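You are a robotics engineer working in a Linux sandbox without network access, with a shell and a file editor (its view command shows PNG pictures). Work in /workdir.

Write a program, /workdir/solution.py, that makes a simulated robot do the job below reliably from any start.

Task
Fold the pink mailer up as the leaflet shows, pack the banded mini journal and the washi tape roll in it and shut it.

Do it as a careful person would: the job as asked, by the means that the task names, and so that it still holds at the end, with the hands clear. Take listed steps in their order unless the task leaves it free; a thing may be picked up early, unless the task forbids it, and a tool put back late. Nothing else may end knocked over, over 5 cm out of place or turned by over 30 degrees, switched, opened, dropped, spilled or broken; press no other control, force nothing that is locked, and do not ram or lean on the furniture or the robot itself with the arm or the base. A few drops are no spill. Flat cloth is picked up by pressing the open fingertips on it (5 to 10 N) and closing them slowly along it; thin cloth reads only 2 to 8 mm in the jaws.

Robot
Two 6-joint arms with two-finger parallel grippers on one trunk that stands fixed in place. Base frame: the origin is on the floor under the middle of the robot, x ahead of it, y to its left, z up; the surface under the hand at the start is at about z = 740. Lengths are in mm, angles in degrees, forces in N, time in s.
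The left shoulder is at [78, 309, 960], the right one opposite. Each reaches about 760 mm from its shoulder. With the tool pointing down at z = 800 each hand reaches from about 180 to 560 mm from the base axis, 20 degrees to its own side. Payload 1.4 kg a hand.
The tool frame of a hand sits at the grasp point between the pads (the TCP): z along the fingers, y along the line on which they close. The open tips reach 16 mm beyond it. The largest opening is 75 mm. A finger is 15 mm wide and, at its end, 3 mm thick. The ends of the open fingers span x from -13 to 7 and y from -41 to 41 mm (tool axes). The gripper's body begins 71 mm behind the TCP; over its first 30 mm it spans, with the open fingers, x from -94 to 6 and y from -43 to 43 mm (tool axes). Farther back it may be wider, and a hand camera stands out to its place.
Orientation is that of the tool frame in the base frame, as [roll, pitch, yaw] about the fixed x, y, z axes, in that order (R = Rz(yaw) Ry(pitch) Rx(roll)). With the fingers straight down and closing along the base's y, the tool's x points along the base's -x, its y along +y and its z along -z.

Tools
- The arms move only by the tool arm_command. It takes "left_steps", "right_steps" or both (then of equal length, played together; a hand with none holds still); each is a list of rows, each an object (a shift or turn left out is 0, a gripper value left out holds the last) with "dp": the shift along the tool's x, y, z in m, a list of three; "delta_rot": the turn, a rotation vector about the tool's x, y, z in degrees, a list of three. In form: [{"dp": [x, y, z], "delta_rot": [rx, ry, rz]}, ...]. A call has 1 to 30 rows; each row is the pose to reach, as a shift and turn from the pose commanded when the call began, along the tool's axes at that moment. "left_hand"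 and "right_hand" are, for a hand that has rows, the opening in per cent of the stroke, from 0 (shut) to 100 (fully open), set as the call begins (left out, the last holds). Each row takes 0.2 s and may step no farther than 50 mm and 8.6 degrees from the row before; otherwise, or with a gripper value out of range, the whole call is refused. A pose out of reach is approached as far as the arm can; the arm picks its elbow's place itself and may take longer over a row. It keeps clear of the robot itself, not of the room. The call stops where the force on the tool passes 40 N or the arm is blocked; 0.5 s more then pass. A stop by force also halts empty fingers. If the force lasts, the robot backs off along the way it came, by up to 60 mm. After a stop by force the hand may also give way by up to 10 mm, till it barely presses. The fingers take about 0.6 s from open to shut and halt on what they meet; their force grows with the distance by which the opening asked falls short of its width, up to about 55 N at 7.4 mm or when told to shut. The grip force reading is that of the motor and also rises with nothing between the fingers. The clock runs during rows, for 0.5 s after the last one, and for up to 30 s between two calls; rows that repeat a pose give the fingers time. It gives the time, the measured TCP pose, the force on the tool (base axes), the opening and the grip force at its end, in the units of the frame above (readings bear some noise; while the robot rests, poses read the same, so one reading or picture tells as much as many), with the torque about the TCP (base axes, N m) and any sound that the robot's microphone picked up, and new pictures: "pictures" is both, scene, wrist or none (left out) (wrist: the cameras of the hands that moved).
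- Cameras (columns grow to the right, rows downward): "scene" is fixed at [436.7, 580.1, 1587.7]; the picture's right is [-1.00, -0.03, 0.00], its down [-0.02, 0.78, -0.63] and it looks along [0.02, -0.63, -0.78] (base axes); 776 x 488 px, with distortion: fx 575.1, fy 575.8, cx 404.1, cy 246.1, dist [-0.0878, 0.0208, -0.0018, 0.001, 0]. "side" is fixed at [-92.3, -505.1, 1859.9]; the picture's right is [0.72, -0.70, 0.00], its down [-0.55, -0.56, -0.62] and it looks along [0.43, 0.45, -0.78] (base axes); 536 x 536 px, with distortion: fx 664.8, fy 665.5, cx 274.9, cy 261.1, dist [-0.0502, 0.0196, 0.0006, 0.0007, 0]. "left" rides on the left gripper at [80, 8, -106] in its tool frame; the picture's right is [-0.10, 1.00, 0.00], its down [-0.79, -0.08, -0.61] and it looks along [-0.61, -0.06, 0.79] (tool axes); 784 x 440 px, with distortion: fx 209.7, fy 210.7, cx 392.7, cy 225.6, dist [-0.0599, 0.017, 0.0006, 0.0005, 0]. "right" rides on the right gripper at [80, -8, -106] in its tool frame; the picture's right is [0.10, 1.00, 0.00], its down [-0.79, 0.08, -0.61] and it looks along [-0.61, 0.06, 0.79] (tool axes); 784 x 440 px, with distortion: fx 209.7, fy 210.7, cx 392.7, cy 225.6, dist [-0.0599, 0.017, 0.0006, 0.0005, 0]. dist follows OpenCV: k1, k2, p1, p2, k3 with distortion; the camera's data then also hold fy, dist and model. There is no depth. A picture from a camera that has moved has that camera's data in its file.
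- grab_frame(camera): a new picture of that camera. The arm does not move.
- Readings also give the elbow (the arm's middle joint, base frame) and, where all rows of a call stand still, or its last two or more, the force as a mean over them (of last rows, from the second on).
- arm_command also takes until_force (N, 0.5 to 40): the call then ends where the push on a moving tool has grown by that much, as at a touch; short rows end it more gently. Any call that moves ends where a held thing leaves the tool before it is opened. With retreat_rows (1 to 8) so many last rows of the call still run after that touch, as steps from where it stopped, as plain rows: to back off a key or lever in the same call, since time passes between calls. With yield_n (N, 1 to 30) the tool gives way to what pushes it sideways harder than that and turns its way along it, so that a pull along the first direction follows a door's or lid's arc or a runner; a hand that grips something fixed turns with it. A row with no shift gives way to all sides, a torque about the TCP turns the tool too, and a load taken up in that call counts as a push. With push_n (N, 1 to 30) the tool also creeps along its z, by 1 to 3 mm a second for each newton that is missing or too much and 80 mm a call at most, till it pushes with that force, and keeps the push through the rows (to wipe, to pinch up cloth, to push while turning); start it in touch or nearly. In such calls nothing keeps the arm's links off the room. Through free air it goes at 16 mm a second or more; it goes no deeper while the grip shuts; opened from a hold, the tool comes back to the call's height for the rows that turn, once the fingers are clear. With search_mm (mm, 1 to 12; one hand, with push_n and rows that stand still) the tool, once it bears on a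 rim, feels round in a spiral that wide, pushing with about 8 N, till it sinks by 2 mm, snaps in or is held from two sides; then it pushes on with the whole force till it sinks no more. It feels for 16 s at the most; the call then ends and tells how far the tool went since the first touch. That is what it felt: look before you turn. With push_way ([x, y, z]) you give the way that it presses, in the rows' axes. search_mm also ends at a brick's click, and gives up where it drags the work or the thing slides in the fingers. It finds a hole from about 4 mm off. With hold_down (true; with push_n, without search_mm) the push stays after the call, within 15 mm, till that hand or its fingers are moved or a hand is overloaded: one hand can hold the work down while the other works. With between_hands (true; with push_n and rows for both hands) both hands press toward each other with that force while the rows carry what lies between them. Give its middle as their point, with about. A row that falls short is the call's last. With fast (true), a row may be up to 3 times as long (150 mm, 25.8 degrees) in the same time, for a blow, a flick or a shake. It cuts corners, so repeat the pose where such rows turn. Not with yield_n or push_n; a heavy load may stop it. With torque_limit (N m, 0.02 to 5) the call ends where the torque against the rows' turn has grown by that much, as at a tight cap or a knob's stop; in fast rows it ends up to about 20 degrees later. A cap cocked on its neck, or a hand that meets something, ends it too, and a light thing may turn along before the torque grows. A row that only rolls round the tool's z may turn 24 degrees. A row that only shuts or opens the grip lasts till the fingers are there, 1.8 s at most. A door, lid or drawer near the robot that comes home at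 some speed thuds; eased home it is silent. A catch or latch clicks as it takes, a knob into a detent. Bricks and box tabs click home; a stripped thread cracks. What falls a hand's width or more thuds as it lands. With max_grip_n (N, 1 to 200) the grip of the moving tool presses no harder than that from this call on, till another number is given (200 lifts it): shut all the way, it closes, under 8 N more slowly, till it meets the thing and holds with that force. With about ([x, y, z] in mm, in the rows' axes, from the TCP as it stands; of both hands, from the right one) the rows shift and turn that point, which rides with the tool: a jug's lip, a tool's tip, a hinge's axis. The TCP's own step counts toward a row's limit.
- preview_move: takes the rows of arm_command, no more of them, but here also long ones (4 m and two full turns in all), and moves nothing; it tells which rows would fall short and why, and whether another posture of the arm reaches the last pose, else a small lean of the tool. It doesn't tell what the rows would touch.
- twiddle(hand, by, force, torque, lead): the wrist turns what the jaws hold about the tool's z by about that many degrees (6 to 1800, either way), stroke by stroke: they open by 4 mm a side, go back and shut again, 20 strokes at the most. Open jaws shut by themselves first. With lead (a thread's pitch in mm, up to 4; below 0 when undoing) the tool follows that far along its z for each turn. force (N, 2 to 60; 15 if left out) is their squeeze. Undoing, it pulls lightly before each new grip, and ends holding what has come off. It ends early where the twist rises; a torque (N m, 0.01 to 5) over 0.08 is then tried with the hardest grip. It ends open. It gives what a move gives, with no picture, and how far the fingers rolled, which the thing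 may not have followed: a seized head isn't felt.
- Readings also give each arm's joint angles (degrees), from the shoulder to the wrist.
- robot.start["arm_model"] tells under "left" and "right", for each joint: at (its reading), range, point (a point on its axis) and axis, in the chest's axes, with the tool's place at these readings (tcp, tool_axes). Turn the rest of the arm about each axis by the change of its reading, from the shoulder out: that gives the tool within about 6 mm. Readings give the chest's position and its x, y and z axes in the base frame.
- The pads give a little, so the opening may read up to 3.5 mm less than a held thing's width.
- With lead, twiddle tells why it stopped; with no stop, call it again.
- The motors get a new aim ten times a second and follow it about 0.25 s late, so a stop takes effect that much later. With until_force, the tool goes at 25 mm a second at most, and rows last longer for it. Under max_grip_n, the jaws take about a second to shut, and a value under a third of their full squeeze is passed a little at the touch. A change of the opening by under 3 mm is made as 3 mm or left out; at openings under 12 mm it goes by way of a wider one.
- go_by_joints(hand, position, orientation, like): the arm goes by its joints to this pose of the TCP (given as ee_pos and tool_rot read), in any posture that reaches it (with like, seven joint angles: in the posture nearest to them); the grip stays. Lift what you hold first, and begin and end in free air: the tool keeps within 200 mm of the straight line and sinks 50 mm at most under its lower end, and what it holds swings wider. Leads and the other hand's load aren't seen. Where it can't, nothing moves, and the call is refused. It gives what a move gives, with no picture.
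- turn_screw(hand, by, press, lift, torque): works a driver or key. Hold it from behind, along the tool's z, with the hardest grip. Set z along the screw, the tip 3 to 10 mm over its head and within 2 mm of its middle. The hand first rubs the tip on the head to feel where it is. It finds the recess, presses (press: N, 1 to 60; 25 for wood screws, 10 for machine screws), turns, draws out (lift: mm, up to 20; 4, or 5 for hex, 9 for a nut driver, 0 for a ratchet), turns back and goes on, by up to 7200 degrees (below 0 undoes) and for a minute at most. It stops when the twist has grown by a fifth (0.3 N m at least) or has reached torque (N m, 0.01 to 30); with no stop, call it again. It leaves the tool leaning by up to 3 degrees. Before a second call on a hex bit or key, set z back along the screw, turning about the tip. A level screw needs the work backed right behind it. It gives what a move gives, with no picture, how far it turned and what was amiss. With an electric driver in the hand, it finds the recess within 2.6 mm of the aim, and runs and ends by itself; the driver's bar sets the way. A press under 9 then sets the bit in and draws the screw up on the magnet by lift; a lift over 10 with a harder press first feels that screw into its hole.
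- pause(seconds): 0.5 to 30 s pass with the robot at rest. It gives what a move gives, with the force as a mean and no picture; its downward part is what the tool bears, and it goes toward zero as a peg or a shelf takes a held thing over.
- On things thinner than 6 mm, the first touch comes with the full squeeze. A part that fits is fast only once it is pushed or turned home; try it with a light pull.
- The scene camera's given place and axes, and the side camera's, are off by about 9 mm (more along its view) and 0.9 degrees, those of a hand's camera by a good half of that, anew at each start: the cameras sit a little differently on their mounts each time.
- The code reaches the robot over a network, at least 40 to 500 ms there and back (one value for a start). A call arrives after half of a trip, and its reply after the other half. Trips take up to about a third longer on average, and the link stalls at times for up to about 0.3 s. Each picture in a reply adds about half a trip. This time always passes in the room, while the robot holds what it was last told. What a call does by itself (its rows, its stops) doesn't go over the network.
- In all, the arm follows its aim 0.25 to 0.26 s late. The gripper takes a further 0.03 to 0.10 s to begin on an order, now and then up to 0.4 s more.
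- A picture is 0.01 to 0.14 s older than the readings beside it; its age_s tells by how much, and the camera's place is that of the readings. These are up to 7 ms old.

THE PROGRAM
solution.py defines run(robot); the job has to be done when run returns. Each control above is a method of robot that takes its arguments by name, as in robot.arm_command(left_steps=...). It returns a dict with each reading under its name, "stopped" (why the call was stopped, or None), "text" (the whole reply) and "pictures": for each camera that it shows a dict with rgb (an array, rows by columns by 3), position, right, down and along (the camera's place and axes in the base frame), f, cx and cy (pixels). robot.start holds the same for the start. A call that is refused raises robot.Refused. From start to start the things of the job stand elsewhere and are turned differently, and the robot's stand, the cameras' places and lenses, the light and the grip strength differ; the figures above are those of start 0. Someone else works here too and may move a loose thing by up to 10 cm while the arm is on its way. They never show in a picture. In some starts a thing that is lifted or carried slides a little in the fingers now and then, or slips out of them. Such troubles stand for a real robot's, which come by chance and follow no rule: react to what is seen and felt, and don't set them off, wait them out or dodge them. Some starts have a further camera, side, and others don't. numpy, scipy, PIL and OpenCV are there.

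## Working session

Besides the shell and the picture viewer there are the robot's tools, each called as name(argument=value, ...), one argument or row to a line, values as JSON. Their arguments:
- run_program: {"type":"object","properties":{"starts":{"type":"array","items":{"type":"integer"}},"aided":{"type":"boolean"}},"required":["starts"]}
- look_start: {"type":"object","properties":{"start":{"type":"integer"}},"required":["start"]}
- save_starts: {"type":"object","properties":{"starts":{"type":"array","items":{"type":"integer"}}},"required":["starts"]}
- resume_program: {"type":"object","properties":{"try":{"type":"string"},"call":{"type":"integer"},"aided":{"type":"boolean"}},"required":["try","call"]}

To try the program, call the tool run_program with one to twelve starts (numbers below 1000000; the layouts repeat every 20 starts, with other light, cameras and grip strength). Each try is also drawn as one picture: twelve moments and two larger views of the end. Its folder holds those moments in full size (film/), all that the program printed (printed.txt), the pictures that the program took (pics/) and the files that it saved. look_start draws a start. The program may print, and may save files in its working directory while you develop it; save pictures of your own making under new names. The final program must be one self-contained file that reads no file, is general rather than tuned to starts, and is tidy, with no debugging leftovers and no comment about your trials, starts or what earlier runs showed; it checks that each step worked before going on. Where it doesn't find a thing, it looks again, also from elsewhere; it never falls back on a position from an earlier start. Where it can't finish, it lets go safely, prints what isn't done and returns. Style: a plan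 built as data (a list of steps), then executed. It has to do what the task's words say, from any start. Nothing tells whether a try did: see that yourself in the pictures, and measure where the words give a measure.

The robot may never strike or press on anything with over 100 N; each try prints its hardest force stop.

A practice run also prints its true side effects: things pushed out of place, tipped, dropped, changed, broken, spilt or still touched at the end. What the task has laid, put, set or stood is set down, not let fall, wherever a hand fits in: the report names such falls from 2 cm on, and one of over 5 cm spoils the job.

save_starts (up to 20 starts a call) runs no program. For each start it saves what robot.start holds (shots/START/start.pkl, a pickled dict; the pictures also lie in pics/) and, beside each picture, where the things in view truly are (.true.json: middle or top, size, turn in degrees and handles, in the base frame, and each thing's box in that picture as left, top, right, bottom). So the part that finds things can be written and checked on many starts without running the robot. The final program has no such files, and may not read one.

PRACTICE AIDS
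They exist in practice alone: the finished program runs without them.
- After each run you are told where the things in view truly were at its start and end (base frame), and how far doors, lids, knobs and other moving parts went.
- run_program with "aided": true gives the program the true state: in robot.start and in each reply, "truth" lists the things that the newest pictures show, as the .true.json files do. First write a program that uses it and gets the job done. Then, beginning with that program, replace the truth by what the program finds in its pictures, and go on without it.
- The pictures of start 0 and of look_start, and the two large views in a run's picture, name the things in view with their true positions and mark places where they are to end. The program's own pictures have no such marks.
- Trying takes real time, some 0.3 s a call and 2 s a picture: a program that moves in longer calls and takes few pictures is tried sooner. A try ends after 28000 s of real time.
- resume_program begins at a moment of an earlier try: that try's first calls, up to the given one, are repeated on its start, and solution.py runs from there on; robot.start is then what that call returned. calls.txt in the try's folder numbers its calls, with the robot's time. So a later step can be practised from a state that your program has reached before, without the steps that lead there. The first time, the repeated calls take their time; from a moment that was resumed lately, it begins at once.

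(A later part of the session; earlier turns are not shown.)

run_program(
  starts=[36,37,38,39,41,43,45,46],
  aided=true,
)

```text
start 36: the program ran to its end; ended at 1552 s after 940 calls; force stops 1, the hardest at 40 N; side effects: none; picture: runs/126_start36/film.png
truly, at the start (base frame, mm): pink mailer middle [428.0, 203.0, 742.0], turned -94.0 degrees; banded mini journal middle [411.0, -140.0, 752.0], turned -138.0 degrees; pink mailer inside top [432.0, 203.0, 743.0], turned -94.0 degrees; washi tape roll middle [353.0, -65.0, 752.0], turned 38.0 degrees; pink mailer front wall middle [348.0, 208.0, 742.0], turned to 0.0 degrees (shut 90.0, open 0.0); order board middle [386.0, -109.0, 742.0], turned -142.0 degrees; pink mailer left front ear middle [356.0, 316.0, 742.0], turned to -0.0 degrees (shut 90.0, open 0.0); pink mailer right front ear middle [342.0, 101.0, 742.0], turned to -0.0 degrees (shut 90.0, open 0.0); pink mailer left outer wall middle [435.0, 321.0, 742.0], turned to -0.0 degrees (shut 90.0, open 0.0); pink mailer right inner wall middle [416.0, 22.0, 742.0], turned to 0.0 degrees (shut 90.0, open 0.0); pink mailer left wall top middle [437.0, 353.0, 742.0], turned to 0.0 degrees (shut 90.0, open 0.0); pink mailer right outer wall middle [420.0, 86.0, 742.0], turned to -0.0 degrees (shut 90.0, open 0.0); pink mailer right wall top middle [418.0, 54.0, 742.0], turned to 0.0 degrees (shut 90.0, open 0.0); pink mailer back wall middle [508.0, 198.0, 742.0], turned to -0.0 degrees (shut 90.0, open 0.0); pink mailer left inner wall middle [439.0, 384.0, 742.0], turned to 0.0 degrees (shut 90.0, open 0.0); pink mailer left back ear middle [513.0, 306.0, 742.0], turned to 0.0 degrees (shut 90.0, open 0.0)
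truly, at the end (base frame, mm): pink mailer lid middle [401.0, 96.0, 797.0], turned to 91.5 degrees (shut 90.0, open 0.0); pink mailer right wall top middle [401.0, 11.0, 799.0], turned to 92.8 degrees (shut 90.0, open 0.0); pink mailer front wall middle [349.0, 96.0, 770.0], turned to 89.3 degrees (shut 90.0, open 0.0); pink mailer tuck flap middle [352.0, 96.0, 769.0], turned to 88.1 degrees (shut 90.0, open 0.0); pink mailer right lid wing middle [402.0, 20.0, 776.0], turned to 92.2 degrees (shut 90.0, open 0.0); pink mailer right front ear middle [371.0, 11.0, 769.0], turned to 89.4 degrees (shut 90.0, open 0.0); pink mailer right inner wall middle [401.0, 15.0, 771.0], turned to 86.5 degrees (shut 90.0, open 0.0); pink mailer right outer wall middle [401.0, 8.0, 771.0], turned to 89.5 degrees (shut 90.0, open 0.0); pink mailer back wall middle [451.0, 97.0, 771.0], turned to 91.2 degrees (shut 90.0, open 0.0); pink mailer left wall top middle [400.0, 182.0, 799.0], turned to 94.1 degrees (shut 90.0, open 0.0); pink mailer left lid wing middle [402.0, 174.0, 776.0], turned to 88.9 degrees (shut 90.0, open 0.0); pink mailer left inner wall middle [400.0, 178.0, 771.0], turned to 85.2 degrees (shut 90.0, open 0.0); pink mailer left outer wall middle [400.0, 185.0, 771.0], turned to 89.5 degrees (shut 90.0, open 0.0); order board middle [387.0, -109.0, 742.0], turned -142.0 degrees; mailer leaflet middle [787.0, 220.0, 873.0], turned -85.0 degrees
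truly, parts that move: pink mailer front wall turns from 90 (shut) to 0 (open) degrees: 0 at the start, 0 to 143.5 on the way, 89.3 at the end; pink mailer left front ear turns from 90 (shut) to 0 (open) degrees: -0 at the start, -20 to 143.1 on the way, 89.4 at the end; pink mailer right front ear turns from 90 (shut) to 0 (open) degrees: -0 at the start, -17.7 to 133 on the way, 89.4 at the end; pink mailer left outer wall turns from 90 (shut) to 0 (open) degrees: -0 at the start, -7.1 to 90.4 on the way, 89.5 at the end; pink mailer right inner wall turns from 90 (shut) to 0 (open) degrees: 0 at the start, 0 to 111.8 on the way, 86.5 at the end; pink mailer left wall top turns from 90 (shut) to 0 (open) degrees: 0 at the start, 0 to 99.2 on the way, 94.1 at the end; pink mailer right outer wall turns from 90 (shut) to 0 (open) degrees: -0 at the start, -0 to 90.4 on the way, 89.5 at the end; pink mailer right wall top turns from 90 (shut) to 0 (open) degrees: 0 at the start, 0 to 94.8 on the way, 92.8 at the end
done ['survey', 'survey'] 0 cheats 2 clicks 1203s

start 37: the program ran to its end; ended at 343 s after 248 calls; force stops 0; side effects: none; picture: runs/126_start37/film.png
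truly, at the start (base frame, mm): pink mailer middle [381.0, 169.0, 741.0], turned -66.0 degrees; banded mini journal middle [385.0, -198.0, 752.0], turned -177.0 degrees; pink mailer inside top [385.0, 171.0, 743.0], turned -66.0 degrees; washi tape roll middle [386.0, -103.0, 752.0], turned -1.0 degrees; order board middle [385.0, -158.0, 742.0], turned 179.0 degrees; pink mailer right front ear middle [351.0, 39.0, 741.0], turned to -0.0 degrees (shut 90.0, open 0.0); pink mailer front wall middle [307.0, 137.0, 741.0], turned to 0.0 degrees (shut 90.0, open 0.0); pink mailer right inner wall middle [453.0, 3.0, 741.0], turned to -0.0 degrees (shut 90.0, open 0.0); pink mailer right wall top middle [441.0, 32.0, 741.0], turned to -0.0 degrees (shut 90.0, open 0.0); pink mailer left front ear middle [265.0, 236.0, 741.0], turned to -0.0 degrees (shut 90.0, open 0.0); pink mailer right outer wall middle [428.0, 62.0, 741.0], turned to -0.0 degrees (shut 90.0, open 0.0); pink mailer left outer wall middle [334.0, 277.0, 741.0], turned to -0.0 degrees (shut 90.0, open 0.0); pink mailer back wall middle [455.0, 202.0, 741.0], turned to -0.0 degrees (shut 90.0, open 0.0); pink mailer left wall top middle [321.0, 307.0, 741.0], turned to -0.0 degrees (shut 90.0, open 0.0); pink mailer left back ear middle [410.0, 299.0, 741.0], turned to 0.0 degrees (shut 90.0, open 0.0); pink mailer left inner wall middle [308.0, 336.0, 741.0], turned to -0.0 degrees (shut 90.0, open 0.0)
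truly, at the end (base frame, mm): pink mailer middle [397.0, 221.0, 741.0], turned -63.0 degrees; banded mini journal middle [385.0, -198.0, 752.0], turned -177.0 degrees; pink mailer inside top [401.0, 222.0, 743.0], turned -63.0 degrees; washi tape roll middle [386.0, -103.0, 752.0], turned -1.0 degrees; pink mailer left lid wing middle [421.0, 342.0, 847.0], turned to 0.1 degrees (shut 90.0, open 0.0); pink mailer left inner wall middle [323.0, 369.0, 771.0], turned to 11.6 degrees (shut 90.0, open 0.0); pink mailer left back ear middle [403.0, 343.0, 768.0], turned to -6.4 degrees (shut 90.0, open 0.0); pink mailer left wall top middle [331.0, 354.0, 745.0], turned to 45.9 degrees (shut 90.0, open 0.0); pink mailer right front ear middle [375.0, 89.0, 742.0], turned to 1.0 degrees (shut 90.0, open 0.0); pink mailer left outer wall middle [345.0, 326.0, 742.0], turned to 0.5 degrees (shut 90.0, open 0.0); pink mailer right wall top middle [465.0, 87.0, 742.0], turned to 0.4 degrees (shut 90.0, open 0.0); pink mailer right inner wall middle [479.0, 58.0, 743.0], turned to 0.3 degrees (shut 90.0, open 0.0); pink mailer tuck flap middle [480.0, 262.0, 920.0], turned to 0.0 degrees (shut 90.0, open 0.0); pink mailer right outer wall middle [450.0, 116.0, 742.0], turned to 0.7 degrees (shut 90.0, open 0.0); pink mailer lid middle [465.0, 254.0, 847.0], turned to -0.5 degrees (shut 90.0, open 0.0); pink mailer right lid wing middle [509.0, 167.0, 847.0], turned to 0.6 degrees (shut 90.0, open 0.0)
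truly, parts that move: pink mailer right front ear turns from 90 (shut) to 0 (open) degrees: -0 at the start, -0 to 1.1 on the way, 1 at the end; pink mailer front wall turns from 90 (shut) to 0 (open) degrees: 0 at the start, 0 to 1.3 on the way, 1.2 at the end; pink mailer right inner wall turns from 90 (shut) to 0 (open) degrees: -0 at the start, -0 to 0.3 on the way, 0.3 at the end; pink mailer right wall top turns from 90 (shut) to 0 (open) degrees: -0 at the start, -0.1 to 0.4 on the way, 0.4 at the end; pink mailer left front ear turns from 90 (shut) to 0 (open) degrees: -0 at the start, -0 to 0.1 on the way, 0.1 at the end; pink mailer right outer wall turns from 90 (shut) to 0 (open) degrees: -0 at the start, -0 to 1.1 on the way, 0.7 at the end; pink mailer left outer wall turns from 90 (shut) to 0 (open) degrees: -0 at the start, -2.1 to 12.1 on the way, 0.5 at the end; pink mailer back wall turns from 90 (shut) to 0 (open) degrees: -0 at the start, -1.6 to 86.4 on the way, 77.5 at the end
LEFT front ['front', 'front', 'front', 'front'] 0 cheats 0 clicks 269s

start 38: the program ran to its end; ended at 1338 s after 909 calls; force stops 0; side effects: none; picture: runs/126_start38/film.png
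truly, at the start (base frame, mm): pink mailer middle [335.0, 160.0, 741.0], turned -117.0 degrees; banded mini journal middle [419.0, -138.0, 752.0], turned 116.0 degrees; pink mailer inside top [338.0, 158.0, 743.0], turned -117.0 degrees; washi tape roll middle [507.0, -102.0, 752.0], turned -68.0 degrees; pink mailer right inner wall middle [252.0, -2.0, 741.0], turned to -0.0 degrees (shut 90.0, open 0.0); pink mailer right wall top middle [266.0, 26.0, 741.0], turned to -0.0 degrees (shut 90.0, open 0.0); pink mailer right back ear middle [356.0, 28.0, 741.0], turned to 0.0 degrees (shut 90.0, open 0.0); pink mailer front wall middle [264.0, 196.0, 741.0], turned to 0.0 degrees (shut 90.0, open 0.0); order board middle [456.0, -123.0, 742.0], turned 112.0 degrees; pink mailer right outer wall middle [281.0, 55.0, 741.0], turned to -0.0 degrees (shut 90.0, open 0.0); pink mailer right lid wing middle [432.0, -1.0, 741.0], turned to 0.0 degrees (shut 90.0, open 0.0); pink mailer right front ear middle [215.0, 100.0, 741.0], turned to -0.0 degrees (shut 90.0, open 0.0); pink mailer back wall middle [407.0, 122.0, 741.0], turned to -0.0 degrees (shut 90.0, open 0.0); pink mailer left front ear middle [314.0, 291.0, 741.0], turned to -0.0 degrees (shut 90.0, open 0.0); pink mailer left outer wall middle [389.0, 264.0, 741.0], turned to -0.0 degrees (shut 90.0, open 0.0); pink mailer left wall top middle [404.0, 293.0, 741.0], turned to -0.0 degrees (shut 90.0, open 0.0)
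truly, at the end (base frame, mm): pink mailer middle [398.0, 93.0, 741.0], turned -92.0 degrees; pink mailer lid middle [399.0, 93.0, 797.0], turned to 91.5 degrees (shut 90.0, open 0.0); pink mailer right wall top middle [395.0, 8.0, 799.0], turned to 92.1 degrees (shut 90.0, open 0.0); pink mailer front wall middle [347.0, 96.0, 770.0], turned to 89.3 degrees (shut 90.0, open 0.0); pink mailer tuck flap middle [350.0, 95.0, 769.0], turned to 88.1 degrees (shut 90.0, open 0.0); pink mailer right lid wing middle [396.0, 17.0, 776.0], turned to 92.8 degrees (shut 90.0, open 0.0); pink mailer right front ear middle [366.0, 10.0, 769.0], turned to 89.4 degrees (shut 90.0, open 0.0); pink mailer right inner wall middle [395.0, 12.0, 771.0], turned to 87.2 degrees (shut 90.0, open 0.0); pink mailer right outer wall middle [395.0, 5.0, 771.0], turned to 89.5 degrees (shut 90.0, open 0.0); pink mailer back wall middle [449.0, 91.0, 771.0], turned to 91.2 degrees (shut 90.0, open 0.0); pink mailer left wall top middle [402.0, 179.0, 799.0], turned to 94.8 degrees (shut 90.0, open 0.0); pink mailer left lid wing middle [403.0, 171.0, 776.0], turned to 88.9 degrees (shut 90.0, open 0.0); pink mailer left inner wall middle [402.0, 175.0, 771.0], turned to 84.5 degrees (shut 90.0, open 0.0); pink mailer left outer wall middle [402.0, 182.0, 771.0], turned to 89.5 degrees (shut 90.0, open 0.0); order board middle [456.0, -123.0, 742.0], turned 112.0 degrees; mailer leaflet middle [730.0, 219.0, 873.0], turned -73.0 degrees
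truly, parts that move: pink mailer right inner wall turns from 90 (shut) to 0 (open) degrees: -0 at the start, -0 to 111.4 on the way, 87.2 at the end; pink mailer right wall top turns from 90 (shut) to 0 (open) degrees: -0 at the start, -0 to 94.1 on the way, 92.1 at the end; pink mailer right back ear turns from 90 (shut) to 0 (open) degrees: 0 at the start, -18.6 to 148.3 on the way, 89.4 at the end; pink mailer front wall turns from 90 (shut) to 0 (open) degrees: 0 at the start, 0 to 143.1 on the way, 89.3 at the end; pink mailer right outer wall turns from 90 (shut) to 0 (open) degrees: -0 at the start, -1.8 to 90.4 on the way, 89.5 at the end; pink mailer right lid wing turns from 90 (shut) to 0 (open) degrees: 0 at the start, -1.7 to 155.1 on the way, 92.8 at the end; pink mailer right front ear turns from 90 (shut) to 0 (open) degrees: -0 at the start, -16.7 to 140.4 on the way, 89.4 at the end; pink mailer back wall turns from 90 (shut) to 0 (open) degrees: -0 at the start, -0.9 to 91.3 on the way, 91.2 at the end
done ['rbe'] 0 cheats 2 clicks 1128s

start 39: the program ran to its end; ended at 995 s after 676 calls; force stops 0; side effects: none; picture: runs/126_start39/film.png
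truly, at the start (base frame, mm): pink mailer middle [260.0, 226.0, 741.0], turned -88.0 degrees; banded mini journal middle [219.0, -69.0, 752.0], turned 83.0 degrees; pink mailer inside top [264.0, 226.0, 743.0], turned -88.0 degrees; washi tape roll middle [312.0, -86.0, 752.0], turned -101.0 degrees; pink mailer right inner wall middle [267.0, 45.0, 741.0], turned to -0.0 degrees (shut 90.0, open 0.0); pink mailer right wall top middle [266.0, 76.0, 741.0], turned to -0.0 degrees (shut 90.0, open 0.0); pink mailer right outer wall middle [265.0, 109.0, 741.0], turned to -0.0 degrees (shut 90.0, open 0.0); order board middle [258.0, -76.0, 742.0], turned 79.0 degrees; pink mailer right back ear middle [343.0, 122.0, 741.0], turned to 0.0 degrees (shut 90.0, open 0.0); pink mailer right front ear middle [185.0, 116.0, 741.0], turned to -0.0 degrees (shut 90.0, open 0.0); pink mailer left outer wall middle [256.0, 343.0, 741.0], turned to -0.0 degrees (shut 90.0, open 0.0); pink mailer right lid wing middle [424.0, 134.0, 741.0], turned to 0.0 degrees (shut 90.0, open 0.0); pink mailer left back ear middle [335.0, 336.0, 741.0], turned to 0.0 degrees (shut 90.0, open 0.0); pink mailer left wall top middle [255.0, 376.0, 741.0], turned to -0.0 degrees (shut 90.0, open 0.0); pink mailer left inner wall middle [254.0, 407.0, 741.0], turned to -0.0 degrees (shut 90.0, open 0.0); pink mailer back wall middle [341.0, 229.0, 741.0], turned to -0.0 degrees (shut 90.0, open 0.0)
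truly, at the end (base frame, mm): pink mailer middle [403.0, 94.0, 741.0], turned -89.0 degrees; banded mini journal middle [219.0, -69.0, 752.0], turned 83.0 degrees; pink mailer inside top [407.0, 94.0, 743.0], turned -89.0 degrees; washi tape roll middle [389.0, 63.0, 751.0], turned -145.0 degrees; pink mailer left lid wing middle [456.0, 193.0, 850.0], turned to -0.7 degrees (shut 90.0, open 0.0); pink mailer right lid wing middle [459.0, -3.0, 850.0], turned to -1.0 degrees (shut 90.0, open 0.0); pink mailer left wall top middle [402.0, 179.0, 800.0], turned to 81.2 degrees (shut 90.0, open 0.0); pink mailer right wall top middle [405.0, 9.0, 799.0], turned to 93.1 degrees (shut 90.0, open 0.0); pink mailer right outer wall middle [405.0, 5.0, 771.0], turned to 89.5 degrees (shut 90.0, open 0.0); pink mailer left outer wall middle [402.0, 183.0, 771.0], turned to 89.6 degrees (shut 90.0, open 0.0); pink mailer left inner wall middle [402.0, 175.0, 772.0], turned to 98.0 degrees (shut 90.0, open 0.0); pink mailer right inner wall middle [405.0, 13.0, 771.0], turned to 86.1 degrees (shut 90.0, open 0.0); order board middle [258.0, -76.0, 742.0], turned 79.0 degrees; pink mailer tuck flap middle [460.0, 95.0, 925.0], turned to -0.7 degrees (shut 90.0, open 0.0); pink mailer lid middle [457.0, 95.0, 849.0], turned to -1.5 degrees (shut 90.0, open 0.0); pink mailer front wall middle [351.0, 93.0, 770.0], turned to 89.1 degrees (shut 90.0, open 0.0)
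truly, parts that move: pink mailer right inner wall turns from 90 (shut) to 0 (open) degrees: -0 at the start, -0 to 111.6 on the way, 86.1 at the end; pink mailer right wall top turns from 90 (shut) to 0 (open) degrees: -0 at the start, -0 to 95.1 on the way, 93.1 at the end; pink mailer right outer wall turns from 90 (shut) to 0 (open) degrees: -0 at the start, -0 to 90.4 on the way, 89.5 at the end; pink mailer right back ear turns from 90 (shut) to 0 (open) degrees: 0 at the start, -18.1 to 145.5 on the way, 89.4 at the end; pink mailer right front ear turns from 90 (shut) to 0 (open) degrees: -0 at the start, -16 to 136.8 on the way, 89.4 at the end; pink mailer left outer wall turns from 90 (shut) to 0 (open) degrees: -0 at the start, -4.6 to 90.3 on the way, 89.6 at the end; pink mailer right lid wing turns from 90 (shut) to 0 (open) degrees: 0 at the start, -1.5 to 0.8 on the way, -1 at the end; pink mailer left back ear turns from 90 (shut) to 0 (open) degrees: 0 at the start, -20 to 143.2 on the way, 89.4 at the end
LEFT pack2 ['scoop1', 'pack2', 'pack2', 'pack2', 'pack2'] 0 cheats 2 clicks 850s

start 41: the program ran to its end; ended at 1175 s after 785 calls; force stops 0; side effects: none; picture: runs/126_start41/film.png
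truly, at the start (base frame, mm): pink mailer middle [373.0, 236.0, 741.0], turned -127.0 degrees; banded mini journal middle [391.0, -109.0, 752.0], turned 63.0 degrees; pink mailer inside top [377.0, 234.0, 743.0], turned -127.0 degrees; washi tape roll middle [473.0, -158.0, 752.0], turned -121.0 degrees; pink mailer right outer wall middle [303.0, 143.0, 741.0], turned to -0.0 degrees (shut 90.0, open 0.0); pink mailer front wall middle [309.0, 285.0, 741.0], turned to 0.0 degrees (shut 90.0, open 0.0); pink mailer right front ear middle [246.0, 198.0, 741.0], turned to -0.0 degrees (shut 90.0, open 0.0); pink mailer back wall middle [438.0, 188.0, 741.0], turned to -0.0 degrees (shut 90.0, open 0.0); pink mailer right wall top middle [283.0, 117.0, 741.0], turned to -0.0 degrees (shut 90.0, open 0.0); pink mailer right back ear middle [372.0, 103.0, 741.0], turned to 0.0 degrees (shut 90.0, open 0.0); pink mailer right inner wall middle [264.0, 91.0, 741.0], turned to 0.0 degrees (shut 90.0, open 0.0); pink mailer left outer wall middle [444.0, 330.0, 741.0], turned to -0.0 degrees (shut 90.0, open 0.0); pink mailer left front ear middle [375.0, 370.0, 741.0], turned to -0.0 degrees (shut 90.0, open 0.0); pink mailer left back ear middle [501.0, 275.0, 741.0], turned to 0.0 degrees (shut 90.0, open 0.0); pink mailer lid middle [501.0, 141.0, 741.0], turned to -0.0 degrees (shut 90.0, open 0.0); pink mailer right lid wing middle [442.0, 62.0, 741.0], turned to 0.0 degrees (shut 90.0, open 0.0)
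truly, at the end (base frame, mm): pink mailer lid middle [403.0, 94.0, 797.0], turned to 91.5 degrees (shut 90.0, open 0.0); pink mailer right wall top middle [403.0, 9.0, 799.0], turned to 93.7 degrees (shut 90.0, open 0.0); pink mailer front wall middle [351.0, 93.0, 770.0], turned to 89.2 degrees (shut 90.0, open 0.0); pink mailer tuck flap middle [354.0, 93.0, 769.0], turned to 88.1 degrees (shut 90.0, open 0.0); pink mailer right lid wing middle [404.0, 17.0, 776.0], turned to 90.6 degrees (shut 90.0, open 0.0); pink mailer right front ear middle [374.0, 9.0, 769.0], turned to 89.4 degrees (shut 90.0, open 0.0); pink mailer right inner wall middle [403.0, 12.0, 771.0], turned to 85.6 degrees (shut 90.0, open 0.0); pink mailer right outer wall middle [403.0, 5.0, 771.0], turned to 89.5 degrees (shut 90.0, open 0.0); pink mailer back wall middle [453.0, 94.0, 771.0], turned to 91.2 degrees (shut 90.0, open 0.0); pink mailer left wall top middle [402.0, 179.0, 800.0], turned to 85.8 degrees (shut 90.0, open 0.0); pink mailer left lid wing middle [403.0, 171.0, 776.0], turned to 89.2 degrees (shut 90.0, open 0.0); pink mailer left inner wall middle [402.0, 175.0, 772.0], turned to 93.5 degrees (shut 90.0, open 0.0); pink mailer left outer wall middle [402.0, 182.0, 771.0], turned to 89.5 degrees (shut 90.0, open 0.0); order board middle [425.0, -130.0, 742.0], turned 59.0 degrees; mailer leaflet middle [764.0, 236.0, 873.0], turned -80.0 degrees
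truly, parts that move: pink mailer right outer wall turns from 90 (shut) to 0 (open) degrees: -0 at the start, -0 to 90.4 on the way, 89.5 at the end; pink mailer front wall turns from 90 (shut) to 0 (open) degrees: 0 at the start, 0 to 142.9 on the way, 89.2 at the end; pink mailer right front ear turns from 90 (shut) to 0 (open) degrees: -0 at the start, -16.5 to 134.2 on the way, 89.4 at the end; pink mailer back wall turns from 90 (shut) to 0 (open) degrees: -0 at the start, -1.9 to 91.3 on the way, 91.2 at the end; pink mailer right wall top turns from 90 (shut) to 0 (open) degrees: -0 at the start, -0.1 to 95 on the way, 93.7 at the end; pink mailer right back ear turns from 90 (shut) to 0 (open) degrees: 0 at the start, -18 to 143.1 on the way, 89.4 at the end; pink mailer right inner wall turns from 90 (shut) to 0 (open) degrees: 0 at the start, 0 to 109.4 on the way, 85.6 at the end; pink mailer left outer wall turns from 90 (shut) to 0 (open) degrees: -0 at the start, -4.6 to 90.4 on the way, 89.5 at the end
done [] 0 cheats 2 clicks 1002s

start 43: the program ran to its end; ended at 1218 s after 797 calls; force stops 0; side effects: none; picture: runs/126_start43/film.png
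truly, at the start (base frame, mm): pink mailer middle [379.0, -17.0, 741.0], turned -102.0 degrees; banded mini journal middle [346.0, -327.0, 752.0], turned 100.0 degrees; pink mailer inside top [383.0, -18.0, 743.0], turned -102.0 degrees; washi tape roll middle [440.0, -317.0, 752.0], turned -84.0 degrees; pink mailer front wall middle [301.0, -1.0, 741.0], turned to 0.0 degrees (shut 90.0, open 0.0); pink mailer right inner wall middle [342.0, -195.0, 741.0], turned to -0.0 degrees (shut 90.0, open 0.0); pink mailer right wall top middle [348.0, -164.0, 741.0], turned to -0.0 degrees (shut 90.0, open 0.0); pink mailer left front ear middle [324.0, 104.0, 741.0], turned to -0.0 degrees (shut 90.0, open 0.0); order board middle [386.0, -323.0, 742.0], turned 96.0 degrees; pink mailer right outer wall middle [355.0, -132.0, 741.0], turned to -0.0 degrees (shut 90.0, open 0.0); pink mailer right front ear middle [280.0, -106.0, 741.0], turned to -0.0 degrees (shut 90.0, open 0.0); pink mailer left outer wall middle [403.0, 98.0, 741.0], turned to -0.0 degrees (shut 90.0, open 0.0); pink mailer right back ear middle [435.0, -138.0, 741.0], turned to 0.0 degrees (shut 90.0, open 0.0); pink mailer left wall top middle [410.0, 130.0, 741.0], turned to -0.0 degrees (shut 90.0, open 0.0); pink mailer back wall middle [458.0, -34.0, 741.0], turned to -0.0 degrees (shut 90.0, open 0.0); pink mailer left inner wall middle [417.0, 160.0, 741.0], turned to -0.0 degrees (shut 90.0, open 0.0)
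truly, at the end (base frame, mm): pink mailer lid middle [403.0, 90.0, 797.0], turned to 91.5 degrees (shut 90.0, open 0.0); pink mailer right wall top middle [404.0, 5.0, 800.0], turned to 85.8 degrees (shut 90.0, open 0.0); pink mailer front wall middle [350.0, 89.0, 770.0], turned to 89.3 degrees (shut 90.0, open 0.0); pink mailer tuck flap middle [353.0, 89.0, 769.0], turned to 88.0 degrees (shut 90.0, open 0.0); pink mailer right lid wing middle [405.0, 13.0, 776.0], turned to 90.1 degrees (shut 90.0, open 0.0); pink mailer right front ear middle [375.0, 4.0, 769.0], turned to 89.4 degrees (shut 90.0, open 0.0); pink mailer right inner wall middle [404.0, 9.0, 772.0], turned to 93.5 degrees (shut 90.0, open 0.0); pink mailer right outer wall middle [404.0, 2.0, 771.0], turned to 89.5 degrees (shut 90.0, open 0.0); pink mailer back wall middle [453.0, 91.0, 771.0], turned to 91.2 degrees (shut 90.0, open 0.0); pink mailer left wall top middle [401.0, 175.0, 799.0], turned to 94.0 degrees (shut 90.0, open 0.0); pink mailer left lid wing middle [402.0, 167.0, 776.0], turned to 89.3 degrees (shut 90.0, open 0.0); pink mailer left inner wall middle [401.0, 171.0, 771.0], turned to 85.3 degrees (shut 90.0, open 0.0); pink mailer left outer wall middle [401.0, 179.0, 771.0], turned to 89.5 degrees (shut 90.0, open 0.0); order board middle [386.0, -323.0, 742.0], turned 96.0 degrees; mailer leaflet middle [786.0, 46.0, 873.0], turned -96.0 degrees
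truly, parts that move: pink mailer front wall turns from 90 (shut) to 0 (open) degrees: 0 at the start, 0 to 142.6 on the way, 89.3 at the end; pink mailer right inner wall turns from 90 (shut) to 0 (open) degrees: -0 at the start, -0 to 111.4 on the way, 93.5 at the end; pink mailer right wall top turns from 90 (shut) to 0 (open) degrees: -0 at the start, -0 to 92.2 on the way, 85.8 at the end; pink mailer left front ear turns from 90 (shut) to 0 (open) degrees: -0 at the start, -18.1 to 141.6 on the way, 89.4 at the end; pink mailer right outer wall turns from 90 (shut) to 0 (open) degrees: -0 at the start, -0.2 to 90.4 on the way, 89.5 at the end; pink mailer right front ear turns from 90 (shut) to 0 (open) degrees: -0 at the start, -15.8 to 137.3 on the way, 89.4 at the end; pink mailer left outer wall turns from 90 (shut) to 0 (open) degrees: -0 at the start, -5.5 to 90.4 on the way, 89.5 at the end; pink mailer right back ear turns from 90 (shut) to 0 (open) degrees: 0 at the start, -19 to 143.6 on the way, 89.4 at the end
done [] 0 cheats 2 clicks 1019s

start 45: the program ran to its end; ended at 1557 s after 951 calls; force stops 0; side effects: none; picture: runs/126_start45/film.png
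truly, at the start (base frame, mm): pink mailer middle [305.0, 217.0, 741.0], turned -126.0 degrees; banded mini journal middle [369.0, -140.0, 752.0], turned -81.0 degrees; pink mailer inside top [308.0, 215.0, 743.0], turned -126.0 degrees; washi tape roll middle [275.0, -148.0, 752.0], turned 95.0 degrees; pink mailer back wall middle [371.0, 170.0, 741.0], turned to -0.0 degrees (shut 90.0, open 0.0); pink mailer front wall middle [240.0, 264.0, 741.0], turned to 0.0 degrees (shut 90.0, open 0.0); pink mailer left outer wall middle [374.0, 312.0, 741.0], turned to -0.0 degrees (shut 90.0, open 0.0); pink mailer left back ear middle [432.0, 258.0, 741.0], turned to 0.0 degrees (shut 90.0, open 0.0); pink mailer left front ear middle [304.0, 351.0, 741.0], turned to -0.0 degrees (shut 90.0, open 0.0); pink mailer left wall top middle [393.0, 339.0, 741.0], turned to -0.0 degrees (shut 90.0, open 0.0); pink mailer right outer wall middle [236.0, 122.0, 741.0], turned to -0.0 degrees (shut 90.0, open 0.0); pink mailer left inner wall middle [411.0, 364.0, 741.0], turned to -0.0 degrees (shut 90.0, open 0.0); pink mailer right back ear middle [306.0, 84.0, 741.0], turned to 0.0 degrees (shut 90.0, open 0.0); pink mailer right front ear middle [178.0, 176.0, 741.0], turned to -0.0 degrees (shut 90.0, open 0.0); pink mailer lid middle [434.0, 124.0, 741.0], turned to -0.0 degrees (shut 90.0, open 0.0); pink mailer left lid wing middle [492.0, 203.0, 741.0], turned to 0.0 degrees (shut 90.0, open 0.0)
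truly, at the end (base frame, mm): pink mailer lid middle [399.0, 99.0, 797.0], turned to 91.5 degrees (shut 90.0, open 0.0); pink mailer right wall top middle [400.0, 14.0, 799.0], turned to 94.9 degrees (shut 90.0, open 0.0); pink mailer front wall middle [347.0, 98.0, 770.0], turned to 89.3 degrees (shut 90.0, open 0.0); pink mailer tuck flap middle [350.0, 98.0, 769.0], turned to 88.1 degrees (shut 90.0, open 0.0); pink mailer right lid wing middle [401.0, 23.0, 776.0], turned to 92.7 degrees (shut 90.0, open 0.0); pink mailer right front ear middle [370.0, 13.0, 769.0], turned to 89.4 degrees (shut 90.0, open 0.0); pink mailer right inner wall middle [400.0, 17.0, 771.0], turned to 84.4 degrees (shut 90.0, open 0.0); pink mailer right outer wall middle [400.0, 10.0, 771.0], turned to 89.5 degrees (shut 90.0, open 0.0); pink mailer back wall middle [449.0, 99.0, 771.0], turned to 91.2 degrees (shut 90.0, open 0.0); pink mailer left wall top middle [397.0, 184.0, 800.0], turned to 82.2 degrees (shut 90.0, open 0.0); pink mailer left lid wing middle [399.0, 176.0, 776.0], turned to 89.0 degrees (shut 90.0, open 0.0); pink mailer left inner wall middle [397.0, 180.0, 772.0], turned to 97.0 degrees (shut 90.0, open 0.0); pink mailer left outer wall middle [397.0, 187.0, 771.0], turned to 89.6 degrees (shut 90.0, open 0.0); order board middle [329.0, -143.0, 742.0], turned -85.0 degrees; mailer leaflet middle [681.0, 200.0, 873.0], turned -94.0 degrees
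truly, parts that move: pink mailer back wall turns from 90 (shut) to 0 (open) degrees: -0 at the start, -0.4 to 143.8 on the way, 91.2 at the end; pink mailer front wall turns from 90 (shut) to 0 (open) degrees: 0 at the start, -0.1 to 142.2 on the way, 89.3 at the end; pink mailer left outer wall turns from 90 (shut) to 0 (open) degrees: -0 at the start, -3.6 to 90.4 on the way, 89.6 at the end; pink mailer left back ear turns from 90 (shut) to 0 (open) degrees: 0 at the start, -20.8 to 145.8 on the way, 89.4 at the end; pink mailer left front ear turns from 90 (shut) to 0 (open) degrees: -0 at the start, -17.2 to 142.4 on the way, 89.4 at the end; pink mailer left wall top turns from 90 (shut) to 0 (open) degrees: -0 at the start, -0 to 99.1 on the way, 82.2 at the end; pink mailer right outer wall turns from 90 (shut) to 0 (open) degrees: -0 at the start, -0.1 to 90.4 on the way, 89.5 at the end; pink mailer left inner wall turns from 90 (shut) to 0 (open) degrees: -0 at the start, -0 to 109.4 on the way, 97 at the end
done ['roll'] 0 cheats 2 clicks 1307s

start 46: the program ran to its end; ended at 1121 s after 875 calls; force stops 0; side effects: none; picture: runs/126_start46/film.png
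truly, at the start (base frame, mm): pink mailer middle [235.0, 214.0, 741.0], turned -99.0 degrees; banded mini journal middle [289.0, -144.0, 752.0], turned 150.0 degrees; pink mailer inside top [239.0, 214.0, 743.0], turned -99.0 degrees; washi tape roll middle [342.0, -66.0, 752.0], turned -34.0 degrees; pink mailer left back ear middle [329.0, 309.0, 741.0], turned to 0.0 degrees (shut 90.0, open 0.0); pink mailer left outer wall middle [253.0, 331.0, 741.0], turned to -0.0 degrees (shut 90.0, open 0.0); pink mailer left wall top middle [257.0, 363.0, 741.0], turned to -0.0 degrees (shut 90.0, open 0.0); pink mailer left inner wall middle [262.0, 394.0, 741.0], turned to -0.0 degrees (shut 90.0, open 0.0); pink mailer left lid wing middle [408.0, 288.0, 741.0], turned to 0.0 degrees (shut 90.0, open 0.0); pink mailer back wall middle [315.0, 202.0, 741.0], turned to -0.0 degrees (shut 90.0, open 0.0); pink mailer left front ear middle [173.0, 332.0, 741.0], turned to -0.0 degrees (shut 90.0, open 0.0); pink mailer lid middle [393.0, 191.0, 741.0], turned to -0.0 degrees (shut 90.0, open 0.0); pink mailer front wall middle [156.0, 226.0, 741.0], turned to 0.0 degrees (shut 90.0, open 0.0); pink mailer tuck flap middle [467.0, 179.0, 741.0], turned to -0.0 degrees (shut 90.0, open 0.0); pink mailer right back ear middle [297.0, 96.0, 741.0], turned to 0.0 degrees (shut 90.0, open 0.0); order board middle [311.0, -111.0, 742.0], turned 146.0 degrees
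truly, at the end (base frame, mm): pink mailer middle [428.0, 89.0, 741.0], turned -89.0 degrees; banded mini journal middle [427.0, 118.0, 751.0], turned 92.0 degrees; pink mailer inside top [432.0, 89.0, 743.0], turned -89.0 degrees; washi tape roll middle [407.0, 55.0, 751.0], turned -76.0 degrees; pink mailer right lid wing middle [427.0, 12.0, 813.0], turned to 91.2 degrees (shut 90.0, open 0.0); pink mailer left lid wing middle [425.0, 166.0, 813.0], turned to 88.9 degrees (shut 90.0, open 0.0); pink mailer right wall top middle [429.0, 3.0, 799.0], turned to 92.3 degrees (shut 90.0, open 0.0); pink mailer left wall top middle [427.0, 174.0, 800.0], turned to 85.8 degrees (shut 90.0, open 0.0); order board middle [311.0, -111.0, 742.0], turned 146.0 degrees; pink mailer right outer wall middle [429.0, 0.0, 771.0], turned to 89.5 degrees (shut 90.0, open 0.0); pink mailer left outer wall middle [427.0, 177.0, 771.0], turned to 89.5 degrees (shut 90.0, open 0.0); pink mailer tuck flap middle [374.0, 88.0, 855.0], turned to 47.1 degrees (shut 90.0, open 0.0); pink mailer lid middle [439.0, 89.0, 830.0], turned to 52.3 degrees (shut 90.0, open 0.0); pink mailer front wall middle [377.0, 88.0, 770.0], turned to 90.6 degrees (shut 90.0, open 0.0); pink mailer back wall middle [479.0, 89.0, 771.0], turned to 90.7 degrees (shut 90.0, open 0.0); mailer leaflet middle [706.0, 89.0, 873.0], turned -100.0 degrees
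truly, parts that move: pink mailer left back ear turns from 90 (shut) to 0 (open) degrees: 0 at the start, -20.2 to 145.9 on the way, 89.4 at the end; pink mailer left outer wall turns from 90 (shut) to 0 (open) degrees: -0 at the start, -5.9 to 90.4 on the way, 89.5 at the end; pink mailer left wall top turns from 90 (shut) to 0 (open) degrees: -0 at the start, -0 to 99 on the way, 85.8 at the end; pink mailer left inner wall turns from 90 (shut) to 0 (open) degrees: -0 at the start, -0 to 110.9 on the way, 92.9 at the end; pink mailer left lid wing turns from 90 (shut) to 0 (open) degrees: 0 at the start, -0.4 to 148.9 on the way, 88.9 at the end; pink mailer back wall turns from 90 (shut) to 0 (open) degrees: -0 at the start, -0.5 to 91.3 on the way, 90.7 at the end; pink mailer left front ear turns from 90 (shut) to 0 (open) degrees: -0 at the start, -19 to 141.3 on the way, 89.4 at the end; pink mailer lid turns from 90 (shut) to 0 (open) degrees: -0 at the start, -13.1 to 86.3 on the way, 52.3 at the end
LEFT bend ['shut', 'bend', 'bend', 'bend', 'bend'] 0 cheats 2 clicks 959s
```

```bash
cd /workdir; cat r.py | head -30; for s in 37 39 46; do echo == $s; grep -nE '^\w+: |JUMP|LOST|thud' runs/126_start$s/log.txt | cut -c1-200 | head -30; done
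```

```text
import sys,glob,re
# r.py RUN [pattern]: digest of the logs of a batch
for d in sorted(glob.glob('/workdir/runs/%s_start*'%sys.argv[1]),key=lambda x:int(x.split('start')[-1])):
    try: L=open(d+'/log.txt').read().split('\n')
    except: continue
    pat=sys.argv[2] if len(sys.argv)>2 else r'^\w+: |TROUBLE|regrouped|STOP(?!.*left the tool)|out of reach|thud|look (1[0-9]|[2-9][0-9])|Error'
    print('==',d.split('/')[-1]); [print(l[:int(sys.argv[3]) if len(sys.argv)>3 else 170]) for l in L if re.search(pat,l)]
== 37
59:front: the mailer slid in the fingers
70:front: the left hand cannot reach its place
75:front: the left hand cannot reach its place
80:front: the left hand cannot reach its place
== 39
32:scoop1: the left arm was stopped on its way
41:  115 look 2 lo off [ 1  0 -2  0  0  0] JUMP [28.9  1.   2.7] 
179:pack2: the right hand cannot reach its place
186:pack2: the right hand cannot reach its place
193:pack2: the right hand cannot reach its place
200:pack2: the right hand cannot reach its place
== 46
234:shut: not folded far enough: lid
242:bend: the right hand cannot reach its place
249:bend: the right hand cannot reach its place
256:bend: the right hand cannot reach its place
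263:bend: the right hand cannot reach its place
```

```bash
cd /workdir; cat src/e_plan.py src/d1_bench.py
```

```text
# ---------------------------------------------------------------- the plan
# A step's place is how the mailer is brought to where the hands can work on it, and its hold how one hand keeps it
# there. Place, hold and action are each a method of Job with its arguments. folds are the least angles that the
# creases must be seen to have afterwards.

Step = namedtuple('Step', 'title place hold action folds')

LINED_UP = Job.line_up,
ON_THE_LEFT = Job.fetch, 378, 205, -89
IN_THE_MIDDLE = Job.fetch, 405, 92, -88

BY_FLAP = Job.take_flap, 'left'
BY_LID = Job.steady_back, 'left', 378, 200, -88
FLAT_ON_TABLE = Job.pin_floor, 'right', *SCOOP_PIN
LEFT_ON_FLOOR = Job.pin_floor, 'left', -30, -21, 45
RIGHT_ON_FLOOR = Job.pin_floor, 'right', 33, -15, 57, 37
LEFT_ON_WALL = Job.pin_wall, 'left', -5, 54, 48, -59
LEFT_ON_CONTENTS = Job.pin_contents, 'left', 68, 30, 31
RIGHT_ON_CONTENTS = Job.pin_contents, 'right', 80, 41, 29

PLAN = [
    Step('survey', None, None, (Job.survey,), {}),
    Step('scoop1', LINED_UP, FLAT_ON_TABLE, (Job.crease_flap, 'left'), {'left top': 32}),
    Step('back', None, BY_FLAP, (Job.twist_wall, 'back'), {'back': 58}),
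    Step('front', None, BY_FLAP, (Job.twist_wall, 'front'), {'front': 66}),
    Step('rbe', ON_THE_LEFT, LEFT_ON_FLOOR, (Job.poke_ear, 'right', 'back'), {'right back ear': 68}),
    Step('rfe', ON_THE_LEFT, LEFT_ON_FLOOR, (Job.poke_ear, 'right', 'front'), {'right front ear': 68}),
    Step('scoop2', ON_THE_LEFT, LEFT_ON_FLOOR, (Job.prepare_wall, 'right'), {'right top': 30, 'right outer': 10}),
    Step('stand', ON_THE_LEFT, LEFT_ON_FLOOR, (Job.stand_wall, 'right'), {'right outer': 36}),
    Step('roll', None, BY_LID, (Job.roll_right_wall,), {'right outer': 85, 'right inner': 80}),
    Step('lean', IN_THE_MIDDLE, RIGHT_ON_FLOOR, (Job.lean_lid, 'left'), {}),
    Step('lbe', IN_THE_MIDDLE, RIGHT_ON_FLOOR, (Job.poke_ear, 'left', 'back'), {'left back ear': 68}),
    Step('lfe', IN_THE_MIDDLE, RIGHT_ON_FLOOR, (Job.poke_ear, 'left', 'front'), {'left front ear': 68}),
    Step('lift', IN_THE_MIDDLE, RIGHT_ON_FLOOR, (Job.prepare_wall, 'left'), {'left outer': 10}),
    Step('stand2', IN_THE_MIDDLE, RIGHT_ON_FLOOR, (Job.stand_wall, 'left'), {'left outer': 36}),
    Step('roll2', IN_THE_MIDDLE, RIGHT_ON_FLOOR, (Job.roll_wall, 'left'), {'left outer': 85, 'left inner': 80}),
    Step('pack1', IN_THE_MIDDLE, None, (Job.pack, 'tape'), {}),
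    Step('pack2', IN_THE_MIDDLE, None, (Job.pack, 'journal'), {}),
    Step('wing1', IN_THE_MIDDLE, RIGHT_ON_CONTENTS, (Job.fold_wing, 'left'), {'left wing': 80}),
    Step('wing2', IN_THE_MIDDLE, LEFT_ON_CONTENTS, (Job.fold_wing, 'right'), {'right wing': 80}),
    Step('bend', IN_THE_MIDDLE, LEFT_ON_WALL, (Job.bend_tuck, 'right'), {'flap': 56}),
    Step('shut', IN_THE_MIDDLE, LEFT_ON_WALL, (Job.shut_lid, 'right'), {'lid': 74}),
    Step('press', None, None, (Job.press_lid, 'right'), {'lid': 84}),
    Step('end', None, None, (Job.wait_clear,), {'lid': 84}),
]
ATTEMPTS = 4


def shortfall(job, step):
    """The creases that are not folded as far as the step asks."""
    return [name for name, least in step.folds.items() if job.box.angles[name] < least]


def perform(job, step):
    if step.place:
        step.place[0](job, *step.place[1:])
    if step.hold != job.hold:
        job.change_hold(step.hold)
    step.action[0](job, *step.action[1:])
    job.look()
    require(not shortfall(job, step), 'not folded far enough: ' + ', '.join(shortfall(job, step)))


def execute(job, plan):
    """Do the steps in turn. After trouble, go back to any whose folds have sprung open. Gives the steps that are not done."""
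    waiting, troubles, upset, mishaps = list(plan), Counter(), False, (Trouble, job.rig.robot.Refused)
    while waiting and max(troubles.values(), default=0) < ATTEMPTS:
        try:
            if upset:
                job.regroup()
                job.mark('regrouped')  #dev
                recent = plan[max(0, plan.index(waiting[0]) - 4):-1]
                waiting = [step for step in recent if (shortfall(job, step) if step.folds else step in waiting)] + plan[-1:]
            upset = False
            job.step = waiting[0].title  #dev
            perform(job, waiting[0])
            job.mark(waiting[0].title)  #dev
            del waiting[0]
        except mishaps as trouble:
            print('%s: %s' % (waiting[0].title, trouble))
            job.mark('TROUBLE ' + waiting[0].title); job.troubles.append(waiting[0].title)  #dev
            troubles[waiting[0].title] += 1
            upset = True
    if upset:
        with suppress(*mishaps):
            job.regroup()
    return waiting


def run(robot):
    undone = execute(Job(robot), PLAN)
    print('Not done: ' + '; '.join(step.title for step in undone) if undone else 'The mailer is folded, packed and shut.')


# ---------------------------------------------------------------- looking and getting about

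TRAIL = 100
FIXTURES = {'board': (shift(), np.array([[-50, -90, -50], [50, 90, 20]])),
            'leaflet': (rot(x=LEAFLET_SLOPE), np.array([[-210, -5, -120], [210, 300, 0]]))}


def back_off(T, distance):
    return T @ shift(z=-distance)


def down(force):
    return np.array([0, 0, -force])


def require(condition, complaint):
    if not condition:
        raise Trouble(complaint)


class Bench:
    """The robot, and what it knows of the table before it."""

    def __init__(self, robot):
        self.rig = Rig(robot)
        self.eyes = Eyes(self.rig)
        self.box = self.seen = Mailer(np.eye(4))
        self.fixtures, self.grips, self.pins = {}, {}, set()
        self.hold = self.taken = None

    def level(self):
        return on_table(*place_of(self.box.frame))

    def room(self, points, names=FIXTURES):
        """How far points are from the order board with its items, and from the leaflet."""
        room = np.full(np.shape(points)[:-1], 500.0)
        for name in set(names) & set(self.fixtures):
            room = np.minimum(room, off_block(apply(inv(self.fixtures[name] @ FIXTURES[name][0]), points), FIXTURES[name][1]))
        return room

    def obstacles(self, names=FIXTURES):
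        """A function that tells how far points are from the mailer and from these fixtures."""
        card = cKDTree(self.box.dots())
        return lambda points: np.minimum(card.query(points)[0], self.room(points, names))

    def reach(self, hand, pose, width=None):
        self.rig.travel(hand, pose, self.obstacles(), width)

    def approach(self, hand, pose, width=None):
        """Reach a pose that depends on the mailer and look from there, till the mailer is where it was thought to be."""
        for _ in range(3):
            aimed = pose()
            self.reach(hand, aimed, width)
            self.look(hand)
            if np.linalg.norm(gap(aimed, pose())) < 20:
                return
            if not self.clear(hand):
                self.draw_back(hand)
                self.look(hand)
        raise Trouble('the mailer does not stay in place')

    def clear(self, hand):
        return self.rig.clearance(hand, [inverse(hand, self.rig[hand].pose)[0]], self.obstacles()).min() > 10

    def draw_back(self, hand):
        T = self.rig[hand].pose
        way = [back_off(T, 45), shift(z=35) @ back_off(T, 45)]
        self.go(hand, *[pose if leeway(hand, [pose]) > 0 else shift(z=20) @ T for pose in way], speed=60)

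    def swung(self, hand, T):
        """The pose turned about the vertical through the fingertips by as little as brings it well within reach."""
        tip, angles = shift(*apply(T, TIP)), np.arange(-14, 15)
        poses = np.array([tip @ rot(z=angle) @ inv(tip) @ T for angle in angles])
        return poses[np.argmax(np.minimum(leeways(hand, poses), 8) - np.abs(angles) / 4)]

    def go(self, hand, *waypoints, **options):
        return self.rig.move({hand: list(waypoints)}, **options)

    def park(self, hand, distance=190):
        """Wait beside the mailer, with the camera on it."""
        y = np.clip(self.box.frame[1, 3] - SIDE[hand] * distance, -330, 470)
        self.reach(hand, tip_at((np.interp(y, (380, 470), (355, 300)), y, TABLE + 150), rot(x=10 * SIDE[hand]) @ DOWN))

    def look(self, hand=None):
        """See how the mailer stands and is folded; the camera of the hand that is to work on it counts most."""
        views = self.eyes.views(trusted=hand)
        aloft = (self.rig[hand].pose for hand, (name, _) in self.grips.items() if name not in ('lid', 'front'))
        box = follow(self.box, self.seen, views, next(aloft, None))
        require(support(box, views) > 0.58, 'the mailer does not look as it should')
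        self.box = self.seen = box
        self.grips = {hand: (name, inv(self.box.panel(name)) @ self.rig[hand].pose) for hand, (name, _) in self.grips.items()}

    def spot(self, name, seek, middle, step):
        """The frame of a thing that seek(views) finds near middle; if need be the right hand looks from further places."""
        earlier = []
        for x, y in middle + step * np.array([(0, 0), (1, 0), (-1, 0), (0, -1), (0, 1)]):
            lean = np.interp(x, (300, 600), (0, 30))
            self.reach('right', tip_at((np.clip(x - 10 - 3.3 * lean, 270, 480), y, TABLE + 150), rot(y=-lean) @ DOWN), STROKE)
            self.go('right', self.rig['right'].aim)
            earlier += self.eyes.views(['right'])
            score, frame = seek(earlier + self.eyes.views(self.eyes.fixed))
            print('  spot', name, round(score, 2), place_of(frame))  #dev
            if score > 0.7:
                return frame
        raise Trouble('the %s is not to be seen' % name)

    def stand(self, box, x, y, *stance):
        """The mailer at a stance, or as much to the left of it as keeps it off the order board."""
        for aside in range(0, 31, 5):
            placed = box.placed(x, y + aside, *stance)
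            if self.room(placed.dots(), ['board']).min() > 8:
                break
        return placed

    def lookouts(self, hand, count=8):
        """Unlike poses from which a hand's camera sees most of the flat mailer, in a short round."""
        chance, rim, middle, poses = np.random.default_rng(0), self.box.corners(), 100 - 100 * SIDE[hand], []
        for _ in range(3000):
            point = chance.uniform((280, middle - 160, TABLE + 60), (440, middle + 160, TABLE + 150))
            T = tip_at(point, rot(z=-90) @ leaning(hand, *chance.uniform((0, 0, -130), (120, 55, 60))))
            x, y, z = apply(inv(T @ self.eyes.given[hand]), rim).T
            seen = (np.abs(x) < 1.8 * z) & (np.abs(y) < z) & ((np.abs(x) > 0.55 * z) | (y < 0))
            if seen.mean() > 0.6:
                balls = apply(T, hand_shape(STROKE)[:, :3])
                if balls[:, 2].min() > TABLE + 55 and self.room(balls, ['leaflet']).min() > 60 and leeway(hand, [T]) > 9:
                    poses.append(T)
        require(len(poses) >= count, 'the %s hand cannot get a view of the mailer' % hand)
        q, chosen = np.vstack([self.rig[hand].q, inverse(hand, np.array(poses))[0]]), [0]
        apart = np.linalg.norm(q[:, None] - q, axis=2)
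        for _ in range(count):
            chosen.append(apart[chosen].min(0).argmax())
        for k in range(count):
            chosen[k + 1:] = sorted(chosen[k + 1:], key=apart[chosen[k]].__getitem__)
        return [poses[k - 1] for k in chosen[1:]]

    def find_leaflet(self, views):
        """The leaflet stands behind the mailer and faces the robot."""
        score, frame = PATTERNS['leaflet'].seek(views, 0, (660, 150), 200, self.box)
        print('  leaflet', round(score, 2), place_of(frame))  #dev
        if score > 0.4:
            self.fixtures['leaflet'] = frame

    def survey(self):
        """Find the flat mailer and the leaflet, and calibrate the arms and cameras on the mailer."""
        eyes = self.eyes
        eyes.reset()
        views = eyes.views()
        self.box = fit(find(self.box, views), views, flat_doubt(15, 5), (24, 16, 8, 4))[0]
        require(sum(eyes.sight(name, view, self.box) for name, view in zip(eyes.given, views)) >= 2, 'the flat mailer is not to be seen')
        self.find_leaflet(views)
        for hand in HANDS[::-1]:
            self.box = eyes.calibrate(self.box)
            self.park(OTHER[hand], 400)
            for pose in self.lookouts(hand):
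                with suppress(Trouble):
                    self.reach(hand, pose, STROKE)
                self.go(hand, self.rig[hand].aim)
                if eyes.sight(hand, eyes.view(hand), self.box):
                    self.box = eyes.calibrate(self.box)
                    print('  sight', hand, len(eyes.sightings), np.abs(eyes.miss).max().round(1))  #dev
                else:  #dev
                    print('  NO sight', hand)  #dev
            require(sum(name == hand for name, *_ in eyes.sightings) >= 5, 'the %s camera saw too little of the mailer' % hand)
        self.park('left', 400)
        self.fixtures['board'] = self.spot('order board', lambda views: PATTERNS['board'].seek(views, 4, (400, -150), 260, self.box), (410, -210), 110)
        views = eyes.views(eyes.fixed)
        require(support(self.box, views) > 0.7, 'the mailer was moved while it was being measured')
        self.seen, eyes.calibrated = self.box, True
        self.find_leaflet(views + eyes.views(HANDS))
```

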